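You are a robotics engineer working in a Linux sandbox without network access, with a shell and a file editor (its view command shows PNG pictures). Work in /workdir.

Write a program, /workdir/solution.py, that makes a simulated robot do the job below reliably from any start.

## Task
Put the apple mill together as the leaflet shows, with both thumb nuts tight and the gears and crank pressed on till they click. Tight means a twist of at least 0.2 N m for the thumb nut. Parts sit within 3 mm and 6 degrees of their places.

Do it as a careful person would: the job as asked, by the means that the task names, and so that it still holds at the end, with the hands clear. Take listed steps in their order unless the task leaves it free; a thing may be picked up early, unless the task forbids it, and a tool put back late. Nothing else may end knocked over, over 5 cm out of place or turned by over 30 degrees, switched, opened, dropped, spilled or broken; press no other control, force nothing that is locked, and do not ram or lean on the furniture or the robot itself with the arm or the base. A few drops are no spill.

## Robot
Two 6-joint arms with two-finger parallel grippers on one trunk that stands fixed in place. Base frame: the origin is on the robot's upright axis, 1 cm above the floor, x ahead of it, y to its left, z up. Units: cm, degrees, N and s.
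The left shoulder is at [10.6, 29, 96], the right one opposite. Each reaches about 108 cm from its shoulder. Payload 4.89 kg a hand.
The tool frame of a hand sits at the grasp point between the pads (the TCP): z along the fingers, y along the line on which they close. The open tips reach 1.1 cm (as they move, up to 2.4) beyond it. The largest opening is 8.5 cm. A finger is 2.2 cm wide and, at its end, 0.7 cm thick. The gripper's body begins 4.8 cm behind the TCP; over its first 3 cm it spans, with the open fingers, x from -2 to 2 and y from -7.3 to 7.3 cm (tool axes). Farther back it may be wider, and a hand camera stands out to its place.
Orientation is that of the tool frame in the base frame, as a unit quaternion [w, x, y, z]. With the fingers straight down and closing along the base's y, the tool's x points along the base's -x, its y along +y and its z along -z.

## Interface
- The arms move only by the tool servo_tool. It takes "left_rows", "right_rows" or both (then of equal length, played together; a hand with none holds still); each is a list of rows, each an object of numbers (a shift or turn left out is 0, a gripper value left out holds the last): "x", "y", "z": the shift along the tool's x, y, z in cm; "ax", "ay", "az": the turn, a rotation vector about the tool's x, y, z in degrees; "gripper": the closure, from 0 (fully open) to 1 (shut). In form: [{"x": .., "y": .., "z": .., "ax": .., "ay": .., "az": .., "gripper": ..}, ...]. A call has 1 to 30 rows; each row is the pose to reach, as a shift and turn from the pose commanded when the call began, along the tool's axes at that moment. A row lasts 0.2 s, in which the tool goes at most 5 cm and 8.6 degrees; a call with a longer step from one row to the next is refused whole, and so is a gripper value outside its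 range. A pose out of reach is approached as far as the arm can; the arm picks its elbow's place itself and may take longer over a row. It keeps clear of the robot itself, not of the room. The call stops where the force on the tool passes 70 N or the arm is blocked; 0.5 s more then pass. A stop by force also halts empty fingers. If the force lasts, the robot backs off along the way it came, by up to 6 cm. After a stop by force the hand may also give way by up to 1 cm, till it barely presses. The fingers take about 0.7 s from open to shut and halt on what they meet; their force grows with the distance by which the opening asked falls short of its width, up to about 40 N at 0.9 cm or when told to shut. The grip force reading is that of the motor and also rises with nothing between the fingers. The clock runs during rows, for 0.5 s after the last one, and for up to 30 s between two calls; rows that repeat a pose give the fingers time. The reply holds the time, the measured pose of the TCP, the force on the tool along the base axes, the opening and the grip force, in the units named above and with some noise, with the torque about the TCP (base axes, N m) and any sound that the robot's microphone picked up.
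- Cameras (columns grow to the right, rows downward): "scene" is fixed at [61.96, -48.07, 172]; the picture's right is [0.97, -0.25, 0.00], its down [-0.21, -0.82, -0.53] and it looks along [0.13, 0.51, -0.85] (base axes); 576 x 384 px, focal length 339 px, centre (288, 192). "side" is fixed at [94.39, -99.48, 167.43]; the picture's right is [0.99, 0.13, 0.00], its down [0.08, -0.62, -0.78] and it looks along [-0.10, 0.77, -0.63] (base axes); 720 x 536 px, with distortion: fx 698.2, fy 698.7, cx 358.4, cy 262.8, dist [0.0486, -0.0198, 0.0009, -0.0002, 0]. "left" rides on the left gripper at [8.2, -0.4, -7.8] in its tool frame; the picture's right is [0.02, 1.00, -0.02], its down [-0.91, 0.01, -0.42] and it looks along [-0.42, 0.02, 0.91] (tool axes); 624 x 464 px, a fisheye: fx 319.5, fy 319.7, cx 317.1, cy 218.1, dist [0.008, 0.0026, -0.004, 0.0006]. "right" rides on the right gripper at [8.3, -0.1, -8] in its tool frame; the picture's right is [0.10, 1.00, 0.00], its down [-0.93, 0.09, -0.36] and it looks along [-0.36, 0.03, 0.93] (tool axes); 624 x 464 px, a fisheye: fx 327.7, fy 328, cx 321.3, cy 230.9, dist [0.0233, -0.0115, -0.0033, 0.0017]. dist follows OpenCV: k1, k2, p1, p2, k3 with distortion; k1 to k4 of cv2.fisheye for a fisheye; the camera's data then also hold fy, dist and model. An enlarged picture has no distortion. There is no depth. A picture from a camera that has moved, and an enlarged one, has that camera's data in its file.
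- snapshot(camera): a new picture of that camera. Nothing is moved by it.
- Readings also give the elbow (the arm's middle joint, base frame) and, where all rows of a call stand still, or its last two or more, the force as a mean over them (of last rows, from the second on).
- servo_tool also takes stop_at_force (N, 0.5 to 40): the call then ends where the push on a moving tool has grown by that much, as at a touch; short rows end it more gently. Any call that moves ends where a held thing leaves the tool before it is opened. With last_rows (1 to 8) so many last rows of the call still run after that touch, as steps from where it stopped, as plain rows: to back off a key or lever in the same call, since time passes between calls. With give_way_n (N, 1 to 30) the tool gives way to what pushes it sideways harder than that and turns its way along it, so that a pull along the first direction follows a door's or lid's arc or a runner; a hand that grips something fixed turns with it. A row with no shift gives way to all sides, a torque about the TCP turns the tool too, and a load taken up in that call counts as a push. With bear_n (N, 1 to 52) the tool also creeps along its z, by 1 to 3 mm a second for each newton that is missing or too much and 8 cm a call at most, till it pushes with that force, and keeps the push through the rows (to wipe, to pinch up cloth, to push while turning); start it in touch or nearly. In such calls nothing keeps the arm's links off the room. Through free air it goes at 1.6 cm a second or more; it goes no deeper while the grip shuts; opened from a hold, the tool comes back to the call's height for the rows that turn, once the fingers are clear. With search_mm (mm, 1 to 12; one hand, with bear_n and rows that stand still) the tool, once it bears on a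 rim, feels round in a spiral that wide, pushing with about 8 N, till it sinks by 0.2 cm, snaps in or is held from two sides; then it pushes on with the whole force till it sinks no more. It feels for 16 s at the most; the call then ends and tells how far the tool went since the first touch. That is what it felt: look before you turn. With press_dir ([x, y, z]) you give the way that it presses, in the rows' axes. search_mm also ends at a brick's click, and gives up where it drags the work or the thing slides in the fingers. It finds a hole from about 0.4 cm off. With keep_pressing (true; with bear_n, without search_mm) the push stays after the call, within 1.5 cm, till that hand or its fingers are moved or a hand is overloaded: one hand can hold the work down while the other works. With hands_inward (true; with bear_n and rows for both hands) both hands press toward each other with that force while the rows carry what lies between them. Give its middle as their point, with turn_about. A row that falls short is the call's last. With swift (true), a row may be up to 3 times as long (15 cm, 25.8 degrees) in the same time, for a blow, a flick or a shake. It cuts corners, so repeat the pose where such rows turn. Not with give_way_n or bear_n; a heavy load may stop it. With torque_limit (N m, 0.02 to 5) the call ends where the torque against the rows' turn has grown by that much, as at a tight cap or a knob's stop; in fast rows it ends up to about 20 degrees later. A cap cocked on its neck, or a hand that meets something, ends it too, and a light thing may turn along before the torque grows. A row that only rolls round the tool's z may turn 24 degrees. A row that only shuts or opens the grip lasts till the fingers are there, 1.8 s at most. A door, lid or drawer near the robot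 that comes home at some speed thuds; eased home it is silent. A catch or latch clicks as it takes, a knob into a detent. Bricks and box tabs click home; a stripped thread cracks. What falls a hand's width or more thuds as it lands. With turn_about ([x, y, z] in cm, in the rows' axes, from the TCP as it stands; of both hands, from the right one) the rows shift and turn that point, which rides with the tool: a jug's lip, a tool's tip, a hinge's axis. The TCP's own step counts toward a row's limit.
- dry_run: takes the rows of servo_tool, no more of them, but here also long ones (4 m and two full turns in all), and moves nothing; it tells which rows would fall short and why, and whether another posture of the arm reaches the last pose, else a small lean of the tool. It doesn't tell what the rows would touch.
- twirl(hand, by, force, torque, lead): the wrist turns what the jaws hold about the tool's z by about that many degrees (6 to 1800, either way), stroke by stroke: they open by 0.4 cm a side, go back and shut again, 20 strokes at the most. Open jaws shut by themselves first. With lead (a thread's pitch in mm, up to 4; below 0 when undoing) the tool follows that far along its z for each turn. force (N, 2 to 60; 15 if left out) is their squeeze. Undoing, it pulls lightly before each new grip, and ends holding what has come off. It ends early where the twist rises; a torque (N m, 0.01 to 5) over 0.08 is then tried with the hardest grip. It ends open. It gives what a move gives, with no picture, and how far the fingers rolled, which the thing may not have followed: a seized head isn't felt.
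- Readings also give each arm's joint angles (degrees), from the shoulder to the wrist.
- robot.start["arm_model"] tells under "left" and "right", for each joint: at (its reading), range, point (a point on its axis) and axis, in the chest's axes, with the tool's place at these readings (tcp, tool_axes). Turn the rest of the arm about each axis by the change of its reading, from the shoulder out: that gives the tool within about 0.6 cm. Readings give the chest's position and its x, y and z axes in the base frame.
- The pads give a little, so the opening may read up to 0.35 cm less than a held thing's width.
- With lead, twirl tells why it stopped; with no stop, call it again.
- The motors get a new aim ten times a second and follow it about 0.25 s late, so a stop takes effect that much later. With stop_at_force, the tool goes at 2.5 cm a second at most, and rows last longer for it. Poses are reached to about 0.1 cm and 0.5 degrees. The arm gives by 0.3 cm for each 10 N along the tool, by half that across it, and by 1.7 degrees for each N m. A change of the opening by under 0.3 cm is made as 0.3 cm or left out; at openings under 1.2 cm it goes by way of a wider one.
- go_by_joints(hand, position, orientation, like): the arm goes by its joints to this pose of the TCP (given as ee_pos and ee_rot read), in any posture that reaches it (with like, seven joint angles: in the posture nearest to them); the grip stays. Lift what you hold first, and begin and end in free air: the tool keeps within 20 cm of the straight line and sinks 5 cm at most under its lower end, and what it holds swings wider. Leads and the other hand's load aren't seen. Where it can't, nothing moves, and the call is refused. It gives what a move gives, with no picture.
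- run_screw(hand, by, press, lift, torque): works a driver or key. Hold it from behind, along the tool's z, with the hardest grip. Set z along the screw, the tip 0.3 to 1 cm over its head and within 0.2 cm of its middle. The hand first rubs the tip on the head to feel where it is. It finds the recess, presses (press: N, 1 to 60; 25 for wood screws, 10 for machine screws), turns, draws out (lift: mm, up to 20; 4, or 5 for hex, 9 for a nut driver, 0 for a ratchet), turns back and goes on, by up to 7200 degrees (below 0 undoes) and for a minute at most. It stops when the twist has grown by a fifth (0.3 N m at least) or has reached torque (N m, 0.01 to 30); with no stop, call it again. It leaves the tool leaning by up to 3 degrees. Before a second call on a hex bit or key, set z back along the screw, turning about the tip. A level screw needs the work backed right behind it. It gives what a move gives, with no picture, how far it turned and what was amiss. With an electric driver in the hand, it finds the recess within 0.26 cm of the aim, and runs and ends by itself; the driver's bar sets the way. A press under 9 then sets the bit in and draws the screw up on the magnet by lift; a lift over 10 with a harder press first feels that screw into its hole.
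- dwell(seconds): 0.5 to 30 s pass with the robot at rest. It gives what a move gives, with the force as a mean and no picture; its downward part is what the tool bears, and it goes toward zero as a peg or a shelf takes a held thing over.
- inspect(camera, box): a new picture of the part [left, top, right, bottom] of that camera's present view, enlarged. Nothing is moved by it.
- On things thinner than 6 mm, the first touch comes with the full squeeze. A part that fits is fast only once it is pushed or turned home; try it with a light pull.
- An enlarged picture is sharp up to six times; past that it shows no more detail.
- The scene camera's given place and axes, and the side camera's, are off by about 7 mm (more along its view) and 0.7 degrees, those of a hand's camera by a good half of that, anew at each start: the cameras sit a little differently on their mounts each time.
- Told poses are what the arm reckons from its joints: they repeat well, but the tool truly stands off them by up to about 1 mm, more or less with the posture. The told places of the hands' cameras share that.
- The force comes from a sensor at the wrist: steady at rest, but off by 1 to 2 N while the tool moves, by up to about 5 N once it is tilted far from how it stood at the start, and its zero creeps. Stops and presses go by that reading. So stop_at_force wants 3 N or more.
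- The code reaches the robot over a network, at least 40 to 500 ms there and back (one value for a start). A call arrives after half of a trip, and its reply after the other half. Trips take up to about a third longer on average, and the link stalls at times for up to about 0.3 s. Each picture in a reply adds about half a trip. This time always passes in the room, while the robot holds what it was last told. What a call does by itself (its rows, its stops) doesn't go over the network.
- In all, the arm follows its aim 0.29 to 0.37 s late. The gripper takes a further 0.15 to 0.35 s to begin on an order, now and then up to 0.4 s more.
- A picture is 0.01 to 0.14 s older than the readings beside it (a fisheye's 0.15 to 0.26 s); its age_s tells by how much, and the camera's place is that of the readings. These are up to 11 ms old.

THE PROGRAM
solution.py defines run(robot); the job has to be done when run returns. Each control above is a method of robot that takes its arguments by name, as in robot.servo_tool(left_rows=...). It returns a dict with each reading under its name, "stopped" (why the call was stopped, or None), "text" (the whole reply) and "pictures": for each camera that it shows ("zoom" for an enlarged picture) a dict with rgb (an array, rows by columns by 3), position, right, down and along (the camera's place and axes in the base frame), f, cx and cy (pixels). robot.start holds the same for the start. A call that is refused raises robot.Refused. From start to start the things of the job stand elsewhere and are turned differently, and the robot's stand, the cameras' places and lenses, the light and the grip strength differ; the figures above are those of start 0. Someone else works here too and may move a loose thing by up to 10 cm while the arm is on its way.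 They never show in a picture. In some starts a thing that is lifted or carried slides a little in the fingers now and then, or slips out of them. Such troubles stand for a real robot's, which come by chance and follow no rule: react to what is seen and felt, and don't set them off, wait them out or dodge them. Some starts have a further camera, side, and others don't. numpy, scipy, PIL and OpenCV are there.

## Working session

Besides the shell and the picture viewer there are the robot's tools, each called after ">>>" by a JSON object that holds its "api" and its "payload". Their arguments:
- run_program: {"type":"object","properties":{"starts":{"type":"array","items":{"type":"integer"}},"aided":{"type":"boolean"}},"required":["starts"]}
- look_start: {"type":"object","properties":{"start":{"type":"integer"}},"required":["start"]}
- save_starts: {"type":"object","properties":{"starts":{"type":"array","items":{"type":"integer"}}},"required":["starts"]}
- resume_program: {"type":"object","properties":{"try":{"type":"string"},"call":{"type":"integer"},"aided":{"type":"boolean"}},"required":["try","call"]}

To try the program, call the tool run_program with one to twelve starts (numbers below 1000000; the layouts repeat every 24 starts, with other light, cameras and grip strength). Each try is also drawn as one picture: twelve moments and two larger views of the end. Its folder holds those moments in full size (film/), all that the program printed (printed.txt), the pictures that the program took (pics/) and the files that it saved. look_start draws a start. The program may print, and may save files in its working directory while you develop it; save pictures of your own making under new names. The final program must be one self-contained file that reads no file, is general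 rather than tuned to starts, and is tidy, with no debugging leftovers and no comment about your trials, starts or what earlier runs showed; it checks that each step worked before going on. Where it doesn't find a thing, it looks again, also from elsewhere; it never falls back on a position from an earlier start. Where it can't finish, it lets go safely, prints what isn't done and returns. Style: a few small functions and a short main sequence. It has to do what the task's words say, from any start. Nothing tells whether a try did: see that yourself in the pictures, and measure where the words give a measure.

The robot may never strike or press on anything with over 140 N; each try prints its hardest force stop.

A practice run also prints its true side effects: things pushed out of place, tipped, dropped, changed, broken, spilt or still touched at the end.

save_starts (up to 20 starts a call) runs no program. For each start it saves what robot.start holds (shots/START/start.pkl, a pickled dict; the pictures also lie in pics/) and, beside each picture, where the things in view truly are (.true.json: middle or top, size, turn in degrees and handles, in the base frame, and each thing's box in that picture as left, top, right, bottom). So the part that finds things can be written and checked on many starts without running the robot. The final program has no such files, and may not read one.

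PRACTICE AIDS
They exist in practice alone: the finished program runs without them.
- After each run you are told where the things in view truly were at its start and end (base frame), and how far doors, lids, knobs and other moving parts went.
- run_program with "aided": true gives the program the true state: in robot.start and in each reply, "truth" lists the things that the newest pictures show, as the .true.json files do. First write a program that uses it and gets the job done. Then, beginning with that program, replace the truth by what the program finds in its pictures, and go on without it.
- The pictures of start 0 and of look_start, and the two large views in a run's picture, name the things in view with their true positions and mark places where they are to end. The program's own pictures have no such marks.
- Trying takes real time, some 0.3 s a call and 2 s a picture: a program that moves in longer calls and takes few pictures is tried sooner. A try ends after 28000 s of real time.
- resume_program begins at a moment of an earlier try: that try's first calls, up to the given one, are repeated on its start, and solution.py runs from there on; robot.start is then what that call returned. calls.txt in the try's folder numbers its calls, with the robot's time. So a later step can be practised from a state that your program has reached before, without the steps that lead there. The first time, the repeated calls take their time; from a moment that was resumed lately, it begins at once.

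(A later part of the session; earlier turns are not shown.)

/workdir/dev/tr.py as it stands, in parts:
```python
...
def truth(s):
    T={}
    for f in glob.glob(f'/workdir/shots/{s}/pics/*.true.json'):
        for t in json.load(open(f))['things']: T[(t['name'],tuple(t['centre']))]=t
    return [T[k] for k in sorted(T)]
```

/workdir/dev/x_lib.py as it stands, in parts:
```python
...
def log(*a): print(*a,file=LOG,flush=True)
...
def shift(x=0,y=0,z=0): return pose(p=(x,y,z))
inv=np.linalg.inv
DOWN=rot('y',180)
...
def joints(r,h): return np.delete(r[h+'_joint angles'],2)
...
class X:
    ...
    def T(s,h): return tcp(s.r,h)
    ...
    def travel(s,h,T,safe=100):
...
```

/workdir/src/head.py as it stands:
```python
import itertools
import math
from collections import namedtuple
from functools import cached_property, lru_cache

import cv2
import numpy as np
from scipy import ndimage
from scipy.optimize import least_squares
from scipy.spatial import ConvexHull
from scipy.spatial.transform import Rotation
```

```bash
cd /workdir; cat dev/pm.py; cat dev/tr.py; cat solution.py | tail -80
```

```text
# parametrised models for measuring
import sys; sys.path.insert(0,'/workdir')
exec(open('/workdir/src/head.py').read());exec(open('/workdir/src/a_geometry.py').read());exec(open('/workdir/src/c_vision.py').read())
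from types import SimpleNamespace as NS
def rect(x,y,z,step=0.4):
    c=[(x[0],y[0],z),(x[1],y[0],z),(x[1],y[1],z),(x[0],y[1],z)]
    return [line(np.array(c[i]),np.array(c[i-1]),step) for i in range(4)]
def frame(p):
    Y=(p.yi,p.yo);w=[box(span(p.n0),Y,(p.bt,p.top)),box((-p.n1,-p.n0),Y,(p.bt,p.nz)),box((p.n0,p.n1),Y,(p.bt,p.nz))]
    for s in SIDES:
        w+=[box((s*p.n1,s*p.g0),Y,(p.bt,p.top)),box((s*p.g0,s*p.g1),Y,(p.bt,p.gz)),box((s*p.g0,s*p.g1),(p.gy,p.yo),(p.gz,p.top)),box((s*p.g1,s*p.L),Y,(p.bt,p.top))]
        w+=placed(shift(s*p.px,p.py),lathe((p.top,p.pr),(p.pz0,p.pr),(p.pz1,p.pr1)))
    w+=placed(shift(0,p.py),lathe((p.top,p.sr),(p.sz-0.15,p.sr),(p.sz,p.sr1)))
    base=[box(span(p.bx),(p.by0,p.by1),(0,p.rz)),box(span(p.bx),(p.by0,-p.ry),(p.rz,p.bt)),box(span(p.bx),(p.ry,p.by1),(p.rz,p.bt))]+twice([box((p.rx,p.bx),span(p.ry),(p.rz,p.bt))])
    lab=[np.c_[m[:,0],-p.yo-0.02+0*m[:,0],m[:,1],m[:,3],0*m[:,0],m[:,4]] for m in rect(span(p.lx),(p.lz0,p.lz1),0)]
    return Shape(twice(w)+base,lab)
FR=dict(yi=6.1,yo=7.9,n0=2.15,n1=3.55,bt=1.5,top=12.,nz=10.8,g0=5.8,g1=7.1,gz=7.8,gy=6.7,L=8.2,px=4.8,py=7.,pr=.25,pz0=12.45,pz1=12.8,pr1=.14,sr=.4,sz=14.3,sr1=.3,bx=11.,by0=-12.5,by1=9.,rz=1.2,ry=4.9,rx=5.9,lx=4.,lz0=3.5,lz1=5.5)
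def bar(p): return Shape([box(span(p.L),span(p.W),(0,p.H))],[ring(np.array([0,0,p.H]),p.r0,.2)]+[ring(np.array([s*p.px,0,p.H]),p.r1,.2) for s in SIDES])
BA=dict(L=7.8,W=.85,H=1.2,r0=.48,r1=.36,px=4.8)
def board(p):
    X=span(p.T)
    return Shape([box(X,span(p.w0),(0,p.z0)),box(X,span(p.w1),(p.z0,p.z1)),box(span(p.ft),span(p.fw),(0,p.fz))]+twice([box(X,(p.n,p.w1),(p.z1,p.H))]))
BO=dict(T=.5,w0=6.6,z0=4.1,w1=5.9,z1=7.9,ft=.9,fw=3.8,fz=.4,n=3.1,H=8.7)
def guard(p): return Shape([box(span(p.L),span(p.W),(p.z,p.H)),box(span(p.a),span(p.W),(0,p.z))]+twice([box((p.b,p.L),span(p.W),(0,p.z))]))
GU=dict(L=10.2,W=1.2,H=2.2,z=.6,a=7.7,b=9.0)
def dish(p):
    def o(x,y,r,z): return np.array([(sx*(x-r)+r*math.cos(a),sy*(y-r)+r*math.sin(a),z) for k,(sx,sy) in enumerate(((1,1),(-1,1),(-1,-1),(1,-1))) for a in np.radians(90*k+np.array([0,45,90]))])
    O0,O1,I0,I1=o(p.x0,p.y0,p.r,0),o(p.x,p.y,p.r,p.H),o(p.x0-p.t,p.y0-p.t,p.r-p.t,0),o(p.x-p.t,p.y-p.t,p.r-p.t,p.H)
    S=[Solid(np.array([O0[i-1],O0[i],I0[i],I0[i-1]]),np.array([O1[i-1],O1[i],I1[i],I1[i-1]])) for i in range(12)]
    return Shape(S+[Solid(O0,O0+.3*UP)])
DI=dict(x=5.75,y=4.75,x0=5.7,y0=4.7,r=.75,t=.3,H=4.5)
def hopper(p):
    def at(z):
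        k=max(0,(z-p.z0)/(p.H-p.z0));return p.x0+k*(p.x1-p.x0),p.y0+k*(p.y1-p.y0)
    def long(z): x,y=at(z);return np.array([(-x,y,z),(x,y,z),(x-p.tx,y-p.ty,z),(p.tx-x,y-p.ty,z)])
    def short(z,a=None,b=None):
        x,y=at(z);return np.array([(x,-y if a is None else a,z),(x,y if b is None else b,z),(x-p.tx,y-p.ty if b is None else b,z),(x-p.tx,p.ty-y if a is None else a,z)])
    return Shape(twice([Solid(long(0),long(p.z0)),Solid(long(p.z0),long(p.H)),Solid(short(0),short(p.z0)),Solid(short(p.z0),short(p.nz)),Solid(short(p.nz,None,-p.n),short(p.H,None,-p.n)),Solid(short(p.nz,p.n),short(p.H,p.n)),box((p.x0,p.lx),span(p.ly),(p.lz0,p.lz1))]))
HO=dict(x0=5.7,y0=4.9,x1=9.,y1=6.8,z0=2.2,H=8.5,tx=.55,ty=.5,nz=7.8,n=1.35,lx=6.7,ly=2.9,lz0=1.2,lz1=1.8)
def gear(n):
  def g(p):
    t=prism([(p.r-.1,-p.w0),(p.rm,-p.w1),(p.R,-p.w2),(p.R,p.w2),(p.rm,p.w1),(p.r-.1,p.w0)],(0.,p.h))
    return Shape(lathe((0,p.r),(p.h,p.r),(p.h,p.hr),(p.H,p.hr))+[placed(turn('z',360*k/n),[t])[0] for k in range(n)],[ring(p.H*UP,p.b,.15)],step=.3)
  return g
G1=dict(r=1.95,rm=2.4,R=2.85,w0=.3,w1=.27,w2=.1,h=1.5,hr=1.15,H=2.8,b=.46)
G2=dict(r=2.8,rm=3.2,R=3.65,w0=.32,w1=.27,w2=.1,h=1.5,hr=1.15,H=2.8,b=.56)
def nut(p): return Shape(lathe((0,p.r0),(p.z,p.r0),(p.z,p.r),(p.H,p.r)),[ring(p.H*UP,p.b,.15)],step=.2)
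NU=dict(r0=.8,z=.8,r=1.42,H=2.,b=.42)
def roller(long):
  def g(p):
    tip=[(p.tip-.3,p.r),(p.tip,p.r-.15)] if long else [(p.st,p.r),(p.st,p.r2),(p.tip-.3,p.r2),(p.tip,p.r2-.15)]
    return Shape(placed(turn('x',90),lathe((p.back,p.r),(-p.c,p.r),(-p.c,p.cr1),(-p.c1,p.cr),(-p.b,p.cr),(-p.b,p.R),(p.b,p.R),(p.b,p.cr),(p.c1,p.cr),(p.c,p.cr1),(p.c,p.r),*tip)))
  return g
R1=dict(back=-9.4,r=.5,c=5.9,c1=5.65,cr1=.62,cr=.9,b=4.1,R=2.55,tip=13.4)
R2=dict(R1,tip=11.1,st=8.1,r2=.4)
def crank(p): return Shape(lathe((0,p.r),(p.h,p.r))+[box(span(p.w),(-p.L,-p.r+.2),(p.a0,p.a1))]+placed(shift(0,-p.d),lathe((p.a1,p.h0),(p.z1,p.h1),(p.z2,p.h1),(p.z3,p.h3))),[ring(p.h*UP,p.b,.15),ring(0*UP,p.b,.15)],step=.3)
CR=dict(r=1.3,h=2.2,w=.85,L=7.1,a0=0.01,a1=.7,d=6.2,h0=.6,z1=2.,h1=1.1,z2=5.,z3=5.7,h3=.75,b=.56)
def rest(p):
    w=[box(span(p.n0),(p.y0,p.y1),(p.t,p.H))]
    for s in SIDES: w+=[box((s*p.n0,s*p.n1),(p.y0,p.y1),(p.t,p.nz)),box((s*p.n1,s*p.L),(p.y0,p.y1),(p.t,p.H))]
    return Shape([box(span(p.bx),span(p.by),(0,p.t))]+twice(w))
RE=dict(n0=3.85,n1=5.15,L=7.,y0=6.4,y1=7.6,t=.6,H=4.2,nz=3.45,bx=7.,by=8.)
def draw(view,items,color=(0,255,0),k=1):
    im=cv2.resize(view.rgb,None,fx=k,fy=k,interpolation=cv2.INTER_CUBIC)
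    for i,(sh,T) in enumerate(items):
        e=view.edges(sh,T,[a for j,a in enumerate(items) if j!=i])
        for p,q in zip(view.project(apply(T,e[:,:3]-.06*e[:,3:])),view.project(apply(T,e[:,:3]+.06*e[:,3:]))):
            cv2.line(im,tuple(((p+.5)*k*16-8).astype(int)),tuple(((q+.5)*k*16-8).astype(int)),color,1,cv2.LINE_AA,4)
    return im
def sheet(ims,cols,out='/tmp/m.png',sc=1):
    h=max(i.shape[0] for i in ims);w=max(i.shape[1] for i in ims);W=np.zeros((h*((len(ims)+cols-1)//cols),w*cols,3),np.uint8)
    for k,i in enumerate(ims): W[h*(k//cols):h*(k//cols)+i.shape[0],w*(k%cols):w*(k%cols)+i.shape[1]]=i
    cv2.imwrite(out,cv2.resize(W,None,fx=sc,fy=sc,interpolation=cv2.INTER_AREA)[...,::-1])
def refine(fn,P,T,views,fixed=(),others=(),sig=(.3,.3,.3,1,1,3),vs=(.06,.06,.06,.08,.08,.08),widths=(6,5,4,3,2,2,1.5,1.5,1.2)):
    """joint fit of shape numbers, pose and per-view camera offsets"""
    P=dict(P);P0=dict(P);keys=[k for k in P if k not in fixed];n=len(keys);V=[np.zeros(6) for v in views];base=[v.pose.copy() for v in views];T0=T
    for width in widths:
        sh=fn(NS(**P));N=n+6+6*len(views);H=np.zeros((N,N));g=np.zeros(N)
        alts=[fn(NS(**dict(P,**{k:P[k]+2e-4}))) for k in keys]
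        for i,v in enumerate(views):
            eye=apply(inv(T),v.pose[:3,3]);E=sh.edges(eye);pts=apply(T,E[:,:3])
            ok=v.sees(pts,[(sh,T),*others])&(norm(np.cross(unit(pts-v.pose[:3,3]),E[:,3:]@T[:3,:3].T),axis=1)>.3)
            if ok.sum()<5: continue
            sc=Scan(v,E[ok],T,reach=int(3*width)+2);off,q=sc.nearest(width);J=np.zeros((ok.sum(),N))
            from scipy.spatial import cKDTree
            for j,a in enumerate(alts):
                A=a.edges(eye)[:,:3];d,ix=cKDTree(A).query(E[ok,:3])
                J[:,j]=((v.project(apply(T,A[ix]))-sc.pixels)*sc.normals).sum(1)/2e-4*(d<1e-3)
            J[:,n:n+6]=sc.slopes;p0=v.pose
            for j in range(6):
                v.pose=p0@motion(np.eye(6)[j]*.01);J[:,n+6+6*i+j]=((v.project(pts[ok])-sc.pixels)*sc.normals).sum(1)/.01
            v.pose=p0
            w=J.T*q/(1+(off/width)**2)**2*.3;H+=w@J;g+=w@off
        S=np.r_[[.3]*n,sig,np.tile(vs,len(views))];x=np.r_[[P[k]-P0[k] for k in keys],numbers(inv(T0)@T),np.ravel(V)]
        C=inv(H+np.diag(S**-2));d=C@(g-x/S**2)
        for j,k in enumerate(keys):P[k]+=d[j]
        T=T@motion(d[n:n+6])
        for i,v in enumerate(views):V[i]=V[i]+d[n+6+6*i:n+12+6*i];v.pose=base[i]@motion(V[i])
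    print(' '.join(f'{k}={P[k]:.2f}'+('?' if C[j,j]>.03**2 else '') for j,k in enumerate(keys)))
    print('  at',T[:3,3].round(2),round(heading(T),2),'up',T[2,:3].round(3))
    return P,T,np.array(V)
import pickle
L5=pickle.load(open('/workdir/runs/005_start0/log.pkl','rb'));L7=pickle.load(open('/workdir/runs/007_start0/log.pkl','rb'))
np.set_printoptions(suppress=True,linewidth=160)
def views(*ids):
    PO=pickle.load(open('/workdir/dev/poses.pkl','rb'));out=[]
    for i in ids:
        k=('5',i) if i<100 else ('7',i-100);v=View((L5 if i<100 else L7)[k[1]]['pic']);v.pose=PO[k];out.append(v)
    return out
import json,glob,pickle
def truth(s):
    T={}
    for f in glob.glob(f'/workdir/shots/{s}/pics/*.true.json'):
        for t in json.load(open(f))['things']: T[(t['name'],tuple(t['centre']))]=t
    return [T[k] for k in sorted(T)]
        n=max(1,int(np.ceil(max(d/step,a/turn))))
        return s.play(h,[A@pose(Rot.from_rotvec(rv*k/n).as_matrix(),D[:3,3]*k/n) for k in range(1,n+1)],**kw)
    def jmove(s,h,q,**kw):
        q0=joints(s.r,h);n=1
        while True:
            Ts=[fk(h,q0+(q-q0)*k/n) for k in range(n+1)]
            g=np.array([gap(a,b) for a,b in zip(Ts,Ts[1:])]).max(0)
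            f=max(g[0]/4.4,g[1]/7.5)
            if f<=1:break
            n=max(n+1,int(n*f))
        return s.play(h,Ts[1:],**kw)
    def travel(s,h,T,safe=100):
        q=ik(h,T);q0=joints(s.r,h)
        def low(qa,qb): return min(fk(h,qa+(qb-qa)*k/10)[2,3] for k in range(1,10))
        def up(T):
            if T[2,3]>=safe: return ik(h,T)
            U=T.copy();U[2,3]=safe;k=ik(h,U)
            if k is not None:return k
            k=ik(h,T,margin=0)
            while fk(h,k)[2,3]<safe:k[1]-=2
            return k
        if low(q0,q)<safe and (gap(s.T(h),T)[0]>6 or gap(s.T(h),T)[1]>20):
            if s.T(h)[2,3]<safe-1: s.jmove(h,up(s.T(h)))
            if T[2,3]<safe: s.jmove(h,up(T))
        return s.jmove(h,q,hold=2)
    def grip(s,h,c): return s.play(h,[s.T(h)],grip=c)
    def view(s,h,at,az,el,dist,floor):
        d=np.array([np.cos(np.radians(el))*np.cos(np.radians(az)),np.cos(np.radians(el))*np.sin(np.radians(az)),np.sin(np.radians(el))])
        z=-d;x=np.array([-np.sin(np.radians(az)),np.cos(np.radians(az)),0]);y=np.cross(z,x)
        C=pose(np.array([x,y,z]).T,np.array(at)+dist*d);best=None;q0=joints(s.r,h)
        for roll in range(0,360,15):
            T=C@rot('z',roll)@inv(s.cam[h]);q=ik(h,T,margin=4)
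            if q is None or not 20<q[4]<160: continue
            zs=[(T@np.array([0,y,1.2,1]))[2] for y in(-6,6)]+[(T@np.array([0,0,-24,1]))[2]-10,C[2,3]-3]
            if min(zs)<floor: continue
            c=np.abs(q-q0).sum()-40*T[2,0]
            if best is None or c<best[0]:best=(c,T)
        return None if best is None else best[1]
    def shot(s,h,box=None,tag=''):
        r=s.robot.snapshot(camera=h) if box is None else s.robot.inspect(camera=h,box=[int(b) for b in box])
        p=list(r['pictures'].values())[0]
        s.log.append(dict(tag=tag,hand=h,pic=dict(p),tcp=s.T(h) if h in s.cam else None,q=joints(s.r,h) if h in s.cam else None,truth=r.get('truth')))
        log('shot',len(s.log)-1,tag,h,p['rgb'].shape,p['f'])
        return p
    def zoom(s,h,at,az,el,dist,half,floor,tag='',full=False):
        T=s.view(h,at,az,el,dist,floor)
        if T is None: log('no view',tag,az,el);return False
        s.travel(h,T)
        p=s.robot.start['pictures'][h];k=p['f']*half/dist
        if full: s.shot(h,tag=tag+'_full')
        s.shot(h,(p['cx']-k,p['cy']-k,p['cx']+k,p['cy']+k),tag=f'{tag} {az} {el}')
        return True
    def save(s): pickle.dump(s.log,open('log.pkl','wb'))
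def run(robot):
    x=X(robot)
    tr={}
    for t in robot.start['truth']: tr.setdefault(t['name'],[]).append(t)
    F=pose(p=tr['mill frame'][0]['centre'])@rot('z',tr['mill frame'][0]['yaw'])
    at=(62,22,112)
    def other(tag):
        x.log[-1].update(other=x.T('left'),width=x.r['left_gripper_width'],qo=joints(x.r,'left'))
    for a,cs in((90,(0,0.5,1)),(0,(0.8,)),(-90,(0.8,))):
        x.travel('left',shift(62,22,104)@rot('z',a)@DOWN)
        for c in cs:
            x.grip('left',c);x.play('left',[x.T('left')],hold=3)
            x.zoom('right',at,-90,0,48,14,90,f'g{a} {c}');other('')
            x.shot('left',tag=f'own {c}');other('')
    x.shot('right',tag='full');other('')
    x.travel('right',tcp(robot.start,'right'))
    h='left'
    G=F@shift(0,-5.25,2.6)@rot('z',0)@DOWN
    G=F@shift(-2.0,-5.25,4.6)@DOWN
    if ik(h,G) is None: G=G@rot('z',180)
    x.grip(h,0.55);x.travel(h,shift(z=8)@G);x.move(h,G,stop_at_force=10);x.grip(h,1)
    x.move(h,shift(z=12)@G,step=1.5)
    x.shot('scene',(230,90,400,240),tag='lifted')
    x.move(h,shift(z=12)@F@rot('z',90)@inv(F)@G,step=1.5,turn=4)
    x.move(h,shift(z=-0.3)@F@rot('z',90)@inv(F)@G,step=1,stop_at_force=18)
    x.grip(h,0.5);x.move(h,shift(z=10)@x.T(h))
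    x.save()
```

View /workdir/start0/pics/000_side.png

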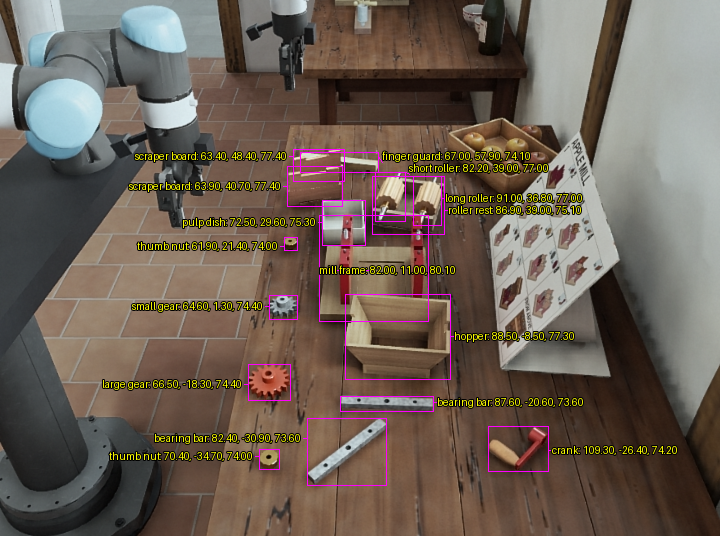

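View /workdir/start0/pics/000_scene.png

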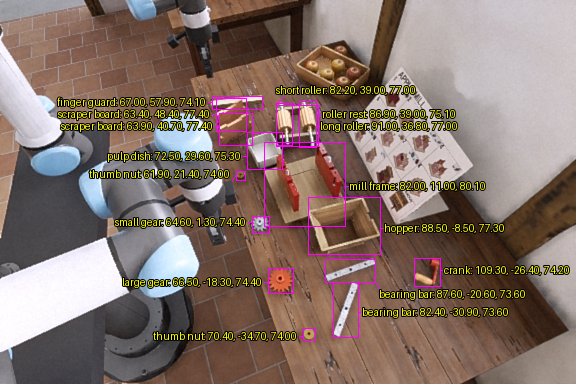

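```bash
cd /workdir; ls shots pics runs/008_start0 runs/005_start0 shots/0 shots/0/pics; python3 - <<'E'
import sys; sys.path.insert(0,'dev')
from tr import truth
for s in range(12):
    print('--',s)
    print('; '.join(f"{t['name']} ({t['centre'][0]:.0f},{t['centre'][1]:.0f},{t['yaw']:.0f})" for t in truth(s)))
print(truth(0)[0])
E
```

```text
pics:

runs/005_start0:
calls.txt
film
film.png
log.pkl
log.txt
pics
printed.txt
solution.py

runs/008_start0:
calls.txt
film
film.png
log.pkl
log.txt
pics
printed.txt
solution.py

shots:
0
1
10
11
2
24
25
26
27
28
29
3
30
31
32
33
34
35
4
48
49
5
50
51
52
53
54
55
6
7
8
9

shots/0:
pics
start.pkl

shots/0/pics:
000_left.json
000_left.png
000_left.true.json
000_right.json
000_right.png
000_right.true.json
000_scene.json
000_scene.png
000_scene.true.json
000_side.json
000_side.png
000_side.true.json
-- 0
bearing bar (82,-31,-130); bearing bar (88,-21,5); crank (109,-26,-127); finger guard (67,58,174); hopper (88,-8,-179); large gear (66,-18,68); long roller (91,37,-7); mill frame (82,11,-84); pulp dish (72,30,100); roller rest (87,39,-7); scraper board (63,48,-61); scraper board (64,41,-68); short roller (82,39,-7); small gear (65,1,30); thumb nut (62,21,-86); thumb nut (70,-35,68)
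-- 1
bearing bar (78,-56,-29); bearing bar (80,-70,-146); crank (68,-13,-17); finger guard (95,35,54); hopper (101,11,11); large gear (63,-57,27); long roller (88,-43,-105); mill frame (93,-19,-14); pulp dish (74,4,-108); roller rest (91,-39,-105); scraper board (79,23,-94); scraper board (82,17,-112); short roller (92,-34,-105); small gear (104,-4,62); thumb nut (59,-38,129); thumb nut (84,0,69)
-- 2
bearing bar (71,-59,-37); bearing bar (76,-48,-13); crank (56,-50,115); finger guard (85,35,171); hopper (93,17,89); large gear (62,-20,61); long roller (77,-41,-108); mill frame (87,-9,-165); pulp dish (74,10,-102); roller rest (80,-37,-108); scraper board (75,27,-117); scraper board (77,19,-101); short roller (81,-33,-108); small gear (62,-31,-94); thumb nut (65,-2,87); thumb nut (71,-4,171)
-- 3
bearing bar (81,-7,11); bearing bar (85,-13,17); crank (66,-18,144); finger guard (58,76,121); hopper (76,66,174); large gear (79,-26,-175); long roller (85,1,-67); mill frame (72,26,-170); pulp dish (78,47,82); roller rest (85,6,-67); scraper board (53,47,-61); scraper board (60,56,-89); short roller (82,10,-67); small gear (64,5,107); thumb nut (56,23,127); thumb nut (60,-12,161)
-- 4
bearing bar (93,-23,153); bearing bar (102,-10,2); crank (76,-14,-28); finger guard (87,60,6); hopper (91,-0,14); large gear (78,-31,-159); long roller (97,41,-76); mill frame (83,19,-75); pulp dish (62,35,9); scraper board (61,45,-70); scraper board (71,54,-77); short roller (96,50,-76); small gear (73,-5,139); thumb nut (68,20,-102); thumb nut (77,39,156)
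-- 5
bearing bar (78,-40,8); bearing bar (94,-46,-29); crank (78,-45,-131); finger guard (85,39,-144); hopper (81,-25,-4); large gear (60,-8,-126); long roller (91,21,159); mill frame (79,-4,-98); pulp dish (63,20,-90); scraper board (65,31,-96); scraper board (66,37,-121); short roller (99,17,159); small gear (80,23,-12); thumb nut (62,6,107); thumb nut (66,-27,-62)
-- 6
bearing bar (56,-45,-97); bearing bar (73,-56,42); crank (64,-46,-85); finger guard (84,31,-167); hopper (90,15,92); large gear (59,-23,-43); long roller (73,-38,-91); mill frame (82,-11,-98); pulp dish (66,4,-85); roller rest (75,-34,-91); scraper board (67,26,-85); scraper board (69,16,-80); short roller (74,-29,-91); small gear (74,10,106); thumb nut (61,-56,-67); thumb nut (64,-8,38)
-- 7
bearing bar (82,-64,166); bearing bar (85,-77,-15); crank (62,-52,-83); finger guard (75,15,77); hopper (108,14,-20); large gear (73,-52,54); long roller (91,-57,-74); mill frame (89,-26,-94); pulp dish (99,-7,69); roller rest (92,-52,-74); scraper board (82,3,-88); scraper board (86,14,-102); short roller (90,-48,-74); small gear (69,-39,-22); thumb nut (66,-66,-172); thumb nut (71,-23,41)
-- 8
bearing bar (71,-22,-157); bearing bar (94,-22,-99); crank (64,1,-6); finger guard (69,68,-176); hopper (91,-4,31); large gear (84,-28,-106); long roller (72,42,-163); mill frame (89,20,96); pulp dish (60,40,-173); scraper board (57,57,-101); scraper board (59,50,-98); short roller (81,44,-163); small gear (66,19,32); thumb nut (66,26,162); thumb nut (76,-14,-157)
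-- 9
bearing bar (102,-19,25); bearing bar (104,-29,156); crank (77,-34,49); finger guard (80,66,-62); hopper (99,-4,22); large gear (88,-25,9); long roller (97,39,-47); mill frame (82,16,-81); pulp dish (71,34,-151); scraper board (67,42,-65); scraper board (69,50,-86); short roller (92,46,-47); small gear (80,-8,-57); thumb nut (65,10,-35); thumb nut (77,-17,73)
-- 10
bearing bar (64,-42,-97); bearing bar (97,-54,-76); crank (80,-51,162); finger guard (95,41,36); hopper (103,19,60); large gear (67,-14,-98); long roller (88,-34,-100); mill frame (84,-8,-92); pulp dish (77,12,23); roller rest (90,-30,-100); scraper board (71,19,-82); scraper board (74,27,-84); short roller (90,-26,-100); small gear (71,-35,-93); thumb nut (64,-2,-32); thumb nut (65,-28,122)
-- 11
bearing bar (66,-51,-152); bearing bar (85,-45,-23); crank (66,-33,-97); finger guard (89,42,-17); hopper (89,-28,-162); large gear (63,-15,-28); long roller (90,25,127); mill frame (80,-8,-81); pulp dish (68,12,-21); scraper board (73,23,-100); scraper board (73,32,-109); short roller (95,18,127); small gear (66,-27,4); thumb nut (92,-52,79); thumb nut (97,-16,-19)
{'name': 'bearing bar', 'centre': [82.4, -30.9, 73.6], 'size': [15.6, 1.7, 1.2], 'yaw': -130.0, 'tilt': 0, 'foot_top_z': [73.0, 74.2], 'box': [-39, 249, 0, 292]}
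```

```bash
cd /workdir; cut -c1-220 runs/008_start0/log.txt | tail -32; cat runs/008_start0/printed.txt | tail -20; tail -5 runs/008_start0/calls.txt; cat dev/ba.py | head -60
```

```text
shot 2 g90 0.5 -90 0 right (624, 624, 3) 1013.5
shot 3 own 0.5 left (464, 624, 3) 319.5
move left 1 at [ 61.97  21.99 104.04] err [0. 0. 0.] [-0.  0. -0.] F [-0.4, 0.6, 0.2] M [-0.09, -0.05, 0.01] w 0.0 29.4 None 1.2
move left 4 at [ 61.97  21.99 104.04] err [0. 0. 0.] [-0.  0. -0.] F [-0.2, 0.6, 0.3] M [-0.08, -0.03, 0.01] w 0.0 29.7 None 1.2
move right 3 at [ 62.64 -15.55 116.9 ] err [ 0.01  0.08 -0.02] [ 0.18 -0.11  0.51] F [0.3, 0.7, 1.0] M [-0.14, 0.04, 0.05] w 8.53 0.1 None 1.1
shot 4 g90 1 -90 0 right (624, 624, 3) 1013.5
shot 5 own 1 left (464, 624, 3) 319.5
move left 14 at [ 62.02  22.03 103.98] err [-0.02  0.03  0.02] [ 0.    0.11 -0.23] F [-0.1, 0.3, 0.3] M [-0.05, -0.03, 0.0] w 0.0 29.8 None 3.1
move left 1 at [ 62.03  22.03 103.98] err [-0.01 -0.   -0.  ] [ 0. -0.  0.] F [-0.2, 0.4, 0.2] M [-0.05, -0.04, 0.01] w 1.68 0.0 None 1.1
move left 4 at [ 62.02  22.03 103.98] err [0.01 0.   0.  ] [ 0. -0.  0.] F [-0.3, 0.3, 0.3] M [-0.05, -0.06, 0.01] w 1.68 0.1 None 1.3
move right 3 at [ 62.75 -15.59 116.89] err [ 0.02 -0.03 -0.05] [-0.09  0.08 -0.18] F [0.4, 0.4, 1.0] M [-0.13, 0.04, 0.05] w 8.53 0.0 None 0.9
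shot 6 g0 0.8 -90 0 right (624, 624, 3) 1013.5
shot 7 own 0.8 left (464, 624, 3) 319.5
move left 15 at [ 62.02  21.96 103.99] err [-0.04  0.02  0.01] [-0.    0.16  0.16] F [0.0, 0.4, 0.2] M [-0.05, -0.01, 0.0] w 1.68 0.0 None 2.5
move left 1 at [ 62.02  21.96 103.99] err [-0.  0.  0.] [-0. -0. -0.] F [-0.2, 0.5, 0.1] M [-0.07, -0.02, 0.01] w 1.68 0.1 None 0.9
move left 4 at [ 62.02  21.96 103.99] err [-0.  0.  0.] [-0. -0. -0.] F [-0.2, 0.4, 0.1] M [-0.06, -0.03, 0.0] w 1.68 0.0 None 1.0
move right 3 at [ 62.77 -15.48 116.91] err [-0.04 -0.04  0.05] [-0.09  0.08 -0.18] F [0.3, 0.0, 1.1] M [-0.11, 0.03, 0.03] w 8.53 0.1 None 0.9
shot 8 g-90 0.8 -90 0 right (624, 624, 3) 1013.5
shot 9 own 0.8 left (464, 624, 3) 319.5
shot 10 full right (464, 624, 3) 327.7
move right 19 at [ 54.75 -11.9  106.18] err [ 0.05  0.09 -0.07] [-0.46  0.12  0.34] F [-0.4, -0.1, -0.3] M [0.02, -0.06, 0.01] w 8.53 0.0 None 2.8
move left 1 at [ 62.02  21.96 103.99] err [-0.  0.  0.] [-0. -0. -0.] F [0.0, 0.6, -0.2] M [-0.08, -0.01, 0.01] w 3.8 0.0 None 1.1
move left 5 at [ 76.51  12.43 100.04] err [-0.   -0.06 -0.04] [0.32 0.02 0.16] F [-0.3, 0.4, 0.0] M [-0.07, -0.04, 0.01] w 3.8 0.0 None 1.2
move left 4 at [76.68 12.48 92.73] err [ 0.03  0.11 -0.03] [-0.31 -0.34 -0.32] F [-0.3, 0.0, 0.4] M [0.0, -0.05, 0.01] w 3.8 0.0 None 1.1
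move left 2 at [76.59 12.4  84.67] err [-0.04  0.02  0.03] [-0.01  0.16  0.09] F [0.1, 0.0, 0.5] M [0.0, 0.0, 0.02] w 3.8 0.1 None 2.7
move left 1 at [76.16 12.33 84.69] err [-0.03 -0.43 -0.02] [ 0.57 -0.05  0.16] F [-11.6, 0.2, 2.3] M [-0.19, 0.3, -0.14] w 1.8 40.1 None 1.6
move left 9 at [76.76 12.56 96.59] err [0.1  0.2  0.11] [-0.09  0.24 -0.  ] F [-0.3, 0.3, -15.0] M [0.17, 0.9, 0.0] w 1.8 40.4 None 4.0
shot 11 lifted scene (384, 576, 3) 867.1
move left 23 at [80.65  5.45 96.83] err [-0.08 -0.13 -0.13] [ 0.26 -0.56  0.16] F [-0.4, 0.8, -15.4] M [-1.03, 0.19, 0.03] w 1.85 39.9 None 6.5
move left 13 at [80.59  5.52 84.71] err [-0.02 -0.05 -0.31] [-0.67 -0.38 -0.42] F [0.0, -2.7, -7.9] M [-0.69, 0.04, 0.03] w 1.8 39.5 None 6.5
move left 1 at [80.6   5.52 84.75] err [-0.01 -0.   -0.04] [-0.1  -0.23 -0.12] F [-0.4, 0.4, 0.5] M [-0.06, -0.05, 0.01] w 4.28 0.2 None 2.1
move left 3 at [80.6   5.83 94.45] err [-0.03  0.3   0.3 ] [0.76 0.85 0.  ] F [-0.2, 0.1, -0.2] M [-0.02, -0.03, -0.01] w 4.28 0.0 None 1.0
37 65.1 s inspect
38 71.1 s servo_tool
39 77.0 s servo_tool
40 79.1 s servo_tool
41 80.7 s servo_tool
from pm import *
from scipy.sparse import lil_matrix
S=[(k,i,s) for k,L in(('5',L5),('7',L7)) for i,s in enumerate(L) if s['hand'] in('left','right')]
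V=[View(s['pic'],hand=s['hand']) for _,_,s in S]
sift=cv2.SIFT_create(contrastThreshold=0.015);K=[]
def rays(v,px):
    xy=(px-v.centre)/v.f
    if v.model=='fisheye': xy=cv2.fisheye.undistortPoints(xy[None],np.eye(3),np.array(v.dist,float))[0]
    return unit(np.c_[xy,np.ones(len(xy))])
for v in V:
    k,d=sift.detectAndCompute(cv2.cvtColor(v.rgb,cv2.COLOR_RGB2GRAY),None)
    px=np.array([a.pt for a in k])-0.25;d=np.sqrt(d/d.sum(1,keepdims=True));K.append((px,d,rays(v,px)))
M=[];bf=cv2.BFMatcher()
def tri(A,B,a,b):
    a=a@A[:3,:3].T;b=b@B[:3,:3].T;t=B[:3,3]-A[:3,3];n=np.cross(a,b);s=norm(n,axis=1)
    la=(np.cross(t,b)*n).sum(1)/s**2;lb=(np.cross(t,a)*n).sum(1)/s**2
    return n@t/s,la,lb,s
for i in range(len(V)):
    for j in range(i):
        if norm(V[i].pose[:3,3]-V[j].pose[:3,3])<3 or V[i].pose[:3,2]@V[j].pose[:3,2]<.55: continue
        m=np.array([(a.queryIdx,a.trainIdx) for a,b in bf.knnMatch(K[i][1],K[j][1],k=2) if a.distance<.72*b.distance])
        if len(m)<8: continue
        a,b=K[i][2][m[:,0]],K[j][2][m[:,1]];d,la,lb,s=tri(V[i].pose,V[j].pose,a,b)
        z=V[i].pose[2,3]+la*(a@V[i].pose[2,:3])
        ok=(abs(d)<1.2)&(la>15)&(lb>15)&(la<70)&(s>.12)&(z>71)
        if ok.sum()>=8: M.append((i,j,a[ok],b[ok]))
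print(len(M),sum(len(m[2]) for m in M))
# views taken from the same place share one arm error
G=[];keys={}
for v in V: G.append(keys.setdefault(tuple((v.told[:3,3]*5).round()),len(keys)))
def poses(x): 
    return [v.told@motion(x[:6] if v.hand=='left' else x[6:12])@motion(x[12+6*g:18+6*g]) if len(x)>12 else v.told@motion(x[:6] if v.hand=='left' else x[6:12]) for v,g in zip(V,G)]
def res(x):
    P=poses(x);r=[]
    for i,j,a,b in M:
        d,la,lb,s=tri(P[i],P[j],a,b);r.append(d/np.hypot(la/V[i].f[0],lb/V[j].f[0])/.5)
    r=np.concatenate(r);r=np.sign(r)*np.sqrt(np.log1p(r*r/2)*2)
    return np.r_[r,x[:12]/.4,x[12:]/.05]
x=least_squares(res,np.zeros(12)).x;print(x.round(3),np.median(abs(res(x))))
sp=lil_matrix((len(res(np.zeros(12+6*len(keys)))),12+6*len(keys)));o=0
for i,j,a,b in M:
    sp[o:o+len(a),:12]=1
    for k in(i,j): sp[o:o+len(a),12+6*G[k]:18+6*G[k]]=1
    o+=len(a)
for k in range(sp.shape[1]): sp[o+k,k]=1
x=least_squares(res,np.r_[x,np.zeros(6*len(keys))],jac_sparsity=sp,max_nfev=40).x;print(x[:12].round(3),np.median(abs(res(x))),x[12:].reshape(-1,6).std(0).round(3))
P=poses(x);Z=[]
for i,j,a,b in M:
    d,la,lb,s=tri(P[i],P[j],a,b);Z.append((P[i][:3,3]+la[:,None]*(a@P[i][:3,:3].T))[(abs(d)<.05)&(s>.3)])
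Z=np.vstack(Z);Z=Z[abs(Z[:,2]-73)<.4];print(len(Z),np.median(Z[:,2]),Z[:,2].std(),np.linalg.lstsq(np.c_[Z[:,:2]-(80,0),np.ones(len(Z))],Z[:,2],rcond=None)[0])
pickle.dump({(k,i):p for (k,i,_),p in zip(S,P)},open('poses.pkl','wb'))
```

```bash
cd /workdir; cat > dev/exp_small.py <<'E'
def run(robot):
    x=X(robot);h='right'
    def step(tag,rows,**kw):
        A=x.T(h);q=joints(x.r,h);x.r=robot.servo_tool(right_rows=rows,**kw);D=inv(A)@x.T(h)
        log(tag,rows[-1],len(rows),'->',D[:3,3].round(3),Rot.from_matrix(D[:3,:3]).as_rotvec(degrees=True).round(2),(joints(x.r,h)-q).round(1),x.r[h+'_contact_force'])
    x.travel(h,shift(78,-15,100)@DOWN)
    for k in 'xyz':
        for v in (0.03,0.03,0.03,-0.03,-0.03,-0.03,0.1,0.1,-0.1,-0.1,0.3,-0.3):
            step('t',[{k:v}]*2)
    for k in ('ax','az'):
        for v in (0.1,0.1,0.1,-0.1,-0.1,-0.1,0.3,0.3,-0.3,-0.3,1,-1):
            step('r',[{k:v}]*2)
    for n in (2,4,8):
        step('z',[{'z':3}]*n);step('z',[{'z':-3}]*n)
    for n in (1,2):
        step('z',[{'z':.25*k} for k in range(1,13)],stop_at_force=4);step('z',[{'z':-.25*k} for k in range(1,13)])
    log(x.r['text'])
E
cat dev/x_lib.py dev/exp_small.py > solution.py
```

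```text
(no output)
```

>>> {"api": "run_program", "payload": {"starts": [0]}}

```text
start 0: the program ran to its end; ended at 112 s after 71 calls; force stops 0; side effects: none; picture: runs/010_start0/film.png
truly, at the start (base frame, cm): mill frame middle [82.0, 11.0, 80.1], turned -84.0 degrees; pulp dish middle [72.5, 29.6, 75.3], turned 100.0 degrees; long roller middle [91.0, 36.8, 77.0], turned -7.0 degrees; short roller middle [82.2, 39.0, 77.0], turned -7.0 degrees; scraper board middle [63.9, 40.7, 77.4], turned -68.0 degrees; bearing bar middle [87.6, -20.6, 73.6], turned 5.0 degrees; scraper board middle [63.4, 48.4, 77.4], turned -61.0 degrees; bearing bar middle [82.4, -30.9, 73.6], turned -130.0 degrees; hopper middle [88.5, -8.5, 77.3], turned -179.0 degrees; finger guard middle [67.0, 57.9, 74.1], turned 174.0 degrees; large gear middle [66.5, -18.3, 74.4], turned 68.0 degrees; small gear middle [64.6, 1.3, 74.4], turned 30.0 degrees; crank middle [109.3, -26.4, 74.2], turned -127.0 degrees; thumb nut middle [61.9, 21.4, 74.0], turned -86.0 degrees; thumb nut middle [70.4, -34.7, 74.0], turned 68.0 degrees; roller rest middle [86.9, 39.0, 75.1], turned -7.0 degrees
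truly, at the end (base frame, cm): mill frame middle [82.0, 11.0, 80.1], turned -84.0 degrees; pulp dish middle [72.5, 29.6, 75.3], turned 100.0 degrees; long roller middle [91.0, 36.8, 77.0], turned -7.0 degrees; short roller middle [82.2, 39.0, 77.0], turned -7.0 degrees; scraper board middle [63.9, 40.7, 77.4], turned -68.0 degrees; bearing bar middle [87.6, -20.6, 73.6], turned 5.0 degrees; scraper board middle [63.4, 48.4, 77.4], turned -61.0 degrees; bearing bar middle [82.4, -30.9, 73.6], turned -130.0 degrees; hopper middle [88.5, -8.5, 77.3], turned -179.0 degrees; finger guard middle [67.0, 57.9, 74.1], turned 174.0 degrees; large gear middle [66.5, -18.3, 74.4], turned 68.0 degrees; small gear middle [64.6, 1.3, 74.4], turned 30.0 degrees; crank middle [109.3, -26.4, 74.2], turned -127.0 degrees; thumb nut middle [61.9, 21.4, 74.0], turned -86.0 degrees; thumb nut middle [70.4, -34.7, 74.0], turned 68.0 degrees; roller rest middle [86.9, 39.0, 75.1], turned -7.0 degrees
```

```bash
cd /workdir; cut -c1-170 runs/010_start0/log.txt | head -75
```

```text
move right 8 at [ 77.98 -14.96  99.96] err [0.02 0.04 0.04] [ 0.11 -0.11 -0.23] F [-0.3, 0.1, -0.1] M [-0.02, -0.04, 0.0] w 8.53 0.0 None 1.7
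t {'x': 0.03} 2 -> [ 0.01 -0.   -0.02] [-0.  0. -0.] [0.  0.  0.  0.1 0.  0. ] [-0.3, -0.2, -0.1]
t {'x': 0.03} 2 -> [0.   0.   0.01] [-0.  0. -0.] [0. 0. 0. 0. 0. 0.] [-0.2, 0.0, 0.0]
t {'x': 0.03} 2 -> [-0.01 -0.    0.  ] [-0.  0. -0.] [0. 0. 0. 0. 0. 0.] [-0.5, -0.1, -0.1]
t {'x': -0.03} 2 -> [ 0.01  0.   -0.  ] [-0.  0. -0.] [0. 0. 0. 0. 0. 0.] [-0.7, 0.2, 0.0]
t {'x': -0.03} 2 -> [-0. -0.  0.] [-0.  0. -0.] [0. 0. 0. 0. 0. 0.] [-0.5, 0.0, 0.0]
t {'x': -0.03} 2 -> [-0.01 -0.    0.  ] [-0.  0. -0.] [0. 0. 0. 0. 0. 0.] [-0.5, 0.1, -0.2]
t {'x': 0.1} 2 -> [ 0.13 -0.07 -0.03] [-0.  0. -0.] [-0.1 -0.3  0.4  0.1  0.  -0.1] [0.0, 0.2, 0.0]
t {'x': 0.1} 2 -> [-0.    0.01  0.01] [-0.  0. -0.] [0.1 0.  0.  0.  0.  0. ] [-0.1, 0.1, 0.1]
t {'x': -0.1} 2 -> [-0.   -0.   -0.01] [-0.  0. -0.] [0. 0. 0. 0. 0. 0.] [0.0, 0.1, 0.2]
t {'x': -0.1} 2 -> [-0.12  0.08  0.01] [-0.  0. -0.] [ 0.   0.3 -0.4 -0.1  0.   0.1] [-0.5, 0.0, 0.3]
t {'x': 0.3} 2 -> [ 0.28  -0.049 -0.   ] [-0.  0. -0.] [ 0.  -0.5  0.8  0.3  0.   0. ] [0.1, 0.1, -0.1]
t {'x': -0.3} 2 -> [-0.28   0.029 -0.019] [-0.  0. -0.] [ 0.   0.5 -0.8 -0.4  0.   0. ] [-0.3, -0.1, -0.1]
t {'y': 0.03} 2 -> [ 0.01  0.   -0.  ] [-0.  0. -0.] [0. 0. 0. 0. 0. 0.] [-0.3, -0.2, 0.0]
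t {'y': 0.03} 2 -> [-0. -0. -0.] [-0.  0. -0.] [0. 0. 0. 0. 0. 0.] [-0.3, 0.0, 0.0]
t {'y': 0.03} 2 -> [-0.04  0.08  0.01] [-0.  0. -0.] [ 0.1  0.1 -0.2  0.   0.   0. ] [-0.2, -0.3, 0.2]
t {'y': -0.03} 2 -> [ 0.  -0.1  0. ] [-0.  0. -0.] [-0.1 -0.1  0.2  0.   0.   0. ] [-0.4, 0.0, 0.2]
t {'y': -0.03} 2 -> [0.01 0.01 0.01] [-0.  0. -0.] [0. 0. 0. 0. 0. 0.] [-0.6, 0.2, 0.4]
t {'y': -0.03} 2 -> [0. 0. 0.] [-0.  0. -0.] [0. 0. 0. 0. 0. 0.] [-0.4, 0.0, 0.3]
t {'y': 0.1} 2 -> [-0.01  0.11 -0.02] [-0.  0. -0.] [ 0.1  0.1 -0.2  0.   0.   0. ] [-0.5, -0.1, 0.2]
t {'y': 0.1} 2 -> [-0.02  0.08  0.01] [-0.  0. -0.] [ 0.   0.  -0.1 -0.1  0.   0.1] [-0.6, -0.2, 0.1]
t {'y': -0.1} 2 -> [ 0.   -0.1  -0.02] [-0.  0. -0.] [-0.1 -0.1  0.1  0.1  0.  -0.1] [-0.3, 0.2, -0.1]
t {'y': -0.1} 2 -> [ 0.05 -0.09  0.01] [-0.  0. -0.] [0.  0.  0.2 0.  0.  0. ] [-0.3, -0.1, 0.0]
t {'y': 0.3} 2 -> [0.019 0.33  0.009] [-0.  0. -0.] [ 0.2  0.1 -0.3 -0.1  0.   0.2] [-0.5, -0.2, 0.0]
t {'y': -0.3} 2 -> [-0.059 -0.34  -0.019] [-0.  0. -0.] [-0.2 -0.1  0.2  0.1  0.  -0.2] [-0.7, 0.1, -0.1]
t {'z': 0.03} 2 -> [0.   0.   0.01] [-0.  0. -0.] [0. 0. 0. 0. 0. 0.] [-0.5, 0.1, 0.0]
t {'z': 0.03} 2 -> [-0.   -0.   -0.01] [-0.  0. -0.] [0. 0. 0. 0. 0. 0.] [-0.4, -0.1, -0.2]
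t {'z': 0.03} 2 -> [0.02 0.02 0.12] [-0.  0. -0.] [0.  0.  0.2 0.1 0.  0. ] [-0.2, -0.1, 0.2]
t {'z': -0.03} 2 -> [-0.   -0.   -0.01] [-0.  0. -0.] [0. 0. 0. 0. 0. 0.] [-0.3, -0.1, 0.2]
t {'z': -0.03} 2 -> [-0.   -0.02 -0.12] [-0.  0. -0.] [ 0.   0.  -0.2 -0.1  0.   0. ] [-0.3, 0.1, 0.2]
t {'z': -0.03} 2 -> [-0.    0.01 -0.  ] [-0.  0. -0.] [0. 0. 0. 0. 0. 0.] [-0.1, 0.0, 0.1]
t {'z': 0.1} 2 -> [0.   0.   0.13] [-0.  0. -0.] [0.  0.  0.2 0.1 0.  0. ] [-0.1, -0.3, 0.1]
t {'z': 0.1} 2 -> [0.   0.01 0.09] [-0.  0. -0.] [0.  0.  0.1 0.2 0.  0. ] [-0.3, -0.5, -0.1]
t {'z': -0.1} 2 -> [ 0.01 -0.02 -0.11] [-0.  0. -0.] [ 0.   0.  -0.1 -0.2  0.   0. ] [0.0, -0.3, -0.1]
t {'z': -0.1} 2 -> [-0.01  0.03 -0.12] [-0.  0. -0.] [ 0.   0.  -0.2 -0.1  0.   0. ] [0.2, 0.0, -0.4]
t {'z': 0.3} 2 -> [-0.009 -0.029  0.32 ] [-0.  0. -0.] [0.  0.  0.4 0.4 0.  0. ] [0.0, 0.1, 0.3]
t {'z': -0.3} 2 -> [ 0.009  0.009 -0.3  ] [-0.  0. -0.] [ 0.   0.  -0.4 -0.4  0.   0. ] [-0.5, -0.3, -0.3]
r {'ax': 0.1} 2 -> [0.   0.   0.01] [-0.  0. -0.] [0. 0. 0. 0. 0. 0.] [-0.4, -0.2, -0.4]
r {'ax': 0.1} 2 -> [-0. -0.  0.] [-0.  0. -0.] [0. 0. 0. 0. 0. 0.] [-0.3, 0.0, -0.4]
r {'ax': 0.1} 2 -> [-0.    0.01 -0.  ] [-0.  0. -0.] [0. 0. 0. 0. 0. 0.] [-0.2, 0.0, -0.3]
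r {'ax': -0.1} 2 -> [ 0.   -0.01  0.  ] [-0.  0. -0.] [0. 0. 0. 0. 0. 0.] [-0.4, -0.3, -0.3]
r {'ax': -0.1} 2 -> [-0. -0.  0.] [-0.  0. -0.] [0. 0. 0. 0. 0. 0.] [-0.4, -0.3, -0.4]
r {'ax': -0.1} 2 -> [-0. -0.  0.] [-0.  0. -0.] [0. 0. 0. 0. 0. 0.] [-0.4, -0.1, -0.3]
r {'ax': 0.3} 2 -> [-0.    0.01 -0.  ] [-0.  0. -0.] [0. 0. 0. 0. 0. 0.] [-0.4, -0.2, -0.4]
r {'ax': 0.3} 2 -> [-0.    0.01 -0.  ] [ 0.46  0.12 -0.  ] [ 0.1  0.2 -0.4 -0.4  0.5  0.1] [-0.5, -0.4, -0.8]
r {'ax': -0.3} 2 -> [ 0.   -0.01  0.  ] [-0.  0.  0.] [0. 0. 0. 0. 0. 0.] [-0.3, -0.2, -0.6]
r {'ax': -0.3} 2 -> [ 0.   -0.01 -0.01] [-0.46 -0.12  0.  ] [-0.1 -0.2  0.4  0.4 -0.5 -0.1] [-0.3, -0.5, -0.6]
r {'ax': 1} 2 -> [-0.    0.03  0.01] [ 1.03  0.35 -0.  ] [ 0.3  0.4 -0.7 -0.8  0.9  0.3] [-0.4, -0.2, -0.2]
r {'ax': -1} 2 -> [ 0.    -0.03  -0.009] [-1.03 -0.35  0.  ] [-0.3 -0.4  0.7  0.8 -0.9 -0.4] [-0.1, -0.3, -0.3]
r {'az': 0.1} 2 -> [-0.    0.01  0.01] [-0.  0. -0.] [0.  0.  0.  0.  0.  0.1] [-0.3, -0.3, -0.2]
r {'az': 0.1} 2 -> [-0. -0.  0.] [0.   0.   0.57] [0.  0.  0.  0.  0.  0.5] [-0.2, 0.0, -0.4]
r {'az': 0.1} 2 -> [0. 0. 0.] [-0.  0.  0.] [0. 0. 0. 0. 0. 0.] [-0.4, -0.2, -0.4]
r {'az': -0.1} 2 -> [0. 0. 0.] [-0.  0.  0.] [0. 0. 0. 0. 0. 0.] [-0.3, -0.2, -0.4]
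r {'az': -0.1} 2 -> [-0.   -0.   -0.01] [-0.  0.  0.] [0. 0. 0. 0. 0. 0.] [-0.2, -0.3, -0.2]
r {'az': -0.1} 2 -> [0.   0.   0.01] [-0.  0.  0.] [0. 0. 0. 0. 0. 0.] [-0.1, -0.3, -0.3]
r {'az': 0.3} 2 -> [-0.   -0.   -0.01] [-0.  0.  0.] [0. 0. 0. 0. 0. 0.] [-0.2, -0.2, -0.3]
r {'az': 0.3} 2 -> [0.   0.   0.01] [-0.  0.  0.] [0. 0. 0. 0. 0. 0.] [-0.3, -0.2, -0.7]
r {'az': -0.3} 2 -> [ 0.01 -0.   -0.  ] [-0.  0.  0.] [0. 0. 0. 0. 0. 0.] [0.0, -0.3, -0.2]
r {'az': -0.3} 2 -> [-0.01  0.    0.  ] [-0.  0.  0.] [0. 0. 0. 0. 0. 0.] [-0.1, -0.1, -0.2]
r {'az': 1} 2 -> [-0.   -0.   -0.01] [0.   0.   0.46] [0.  0.  0.  0.  0.  0.5] [0.0, -0.4, 0.0]
r {'az': -1} 2 -> [-0.  0. -0.] [-0.   -0.   -0.92] [ 0.  0.  0.  0.  0. -1.] [0.0, 0.0, -0.1]
z {'z': 3} 2 -> [0.016 0.016 2.97 ] [-0. -0.  0.] [0.  0.7 3.2 3.9 0.  0.1] [-0.3, -0.3, 0.4]
z {'z': -3} 2 -> [-0.026 -0.006 -2.97 ] [-0. -0.  0.] [ 0.  -0.7 -3.2 -3.9  0.   0. ] [-0.3, 0.0, -0.5]
z {'z': 3} 4 -> [-0.014 -0.014  2.99 ] [-0. -0.  0.] [0.  0.7 3.2 3.9 0.  0. ] [-0.2, -0.4, 0.3]
z {'z': -3} 4 -> [-0.006 -0.006 -3.02 ] [-0. -0.  0.] [ 0.  -0.7 -3.3 -4.   0.   0. ] [-0.2, 0.0, -0.4]
z {'z': 3} 8 -> [0.016 0.006 2.99 ] [-0. -0.  0.] [0.  0.7 3.2 4.  0.  0. ] [-0.6, -0.6, 0.3]
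z {'z': -3} 8 -> [-0.036 -0.006 -2.93 ] [-0. -0.  0.] [ 0.  -0.7 -3.1 -3.9  0.   0. ] [-0.2, -0.1, -0.7]
z {'z': 3.0} 12 -> [0.056 0.016 2.97 ] [-0. -0.  0.] [0.  0.7 3.2 3.9 0.  0. ] [0.0, -0.2, 0.4]
z {'z': -3.0} 12 -> [-0.026 -0.006 -3.01 ] [-0. -0.  0.] [ 0.  -0.7 -3.2 -3.9  0.   0. ] [-0.3, -0.1, -0.6]
z {'z': 3.0} 12 -> [0.006 0.006 2.98 ] [-0. -0.  0.] [0.  0.7 3.2 3.9 0.  0. ] [-0.2, -0.1, 0.3]
z {'z': -3.0} 12 -> [ 0.004 -0.016 -3.01 ] [-0. -0.  0.] [ 0.  -0.7 -3.2 -3.9  0.   0. ] [-0.3, -0.2, -0.6]
clock: 111.6
left_ee_pos: [59.4, 46.66, 101.96]
left_ee_rot: [0.0, -0.001, 1.0, 0.0]
left_contact_force: [-0.3, 0.6, 0.2]
```

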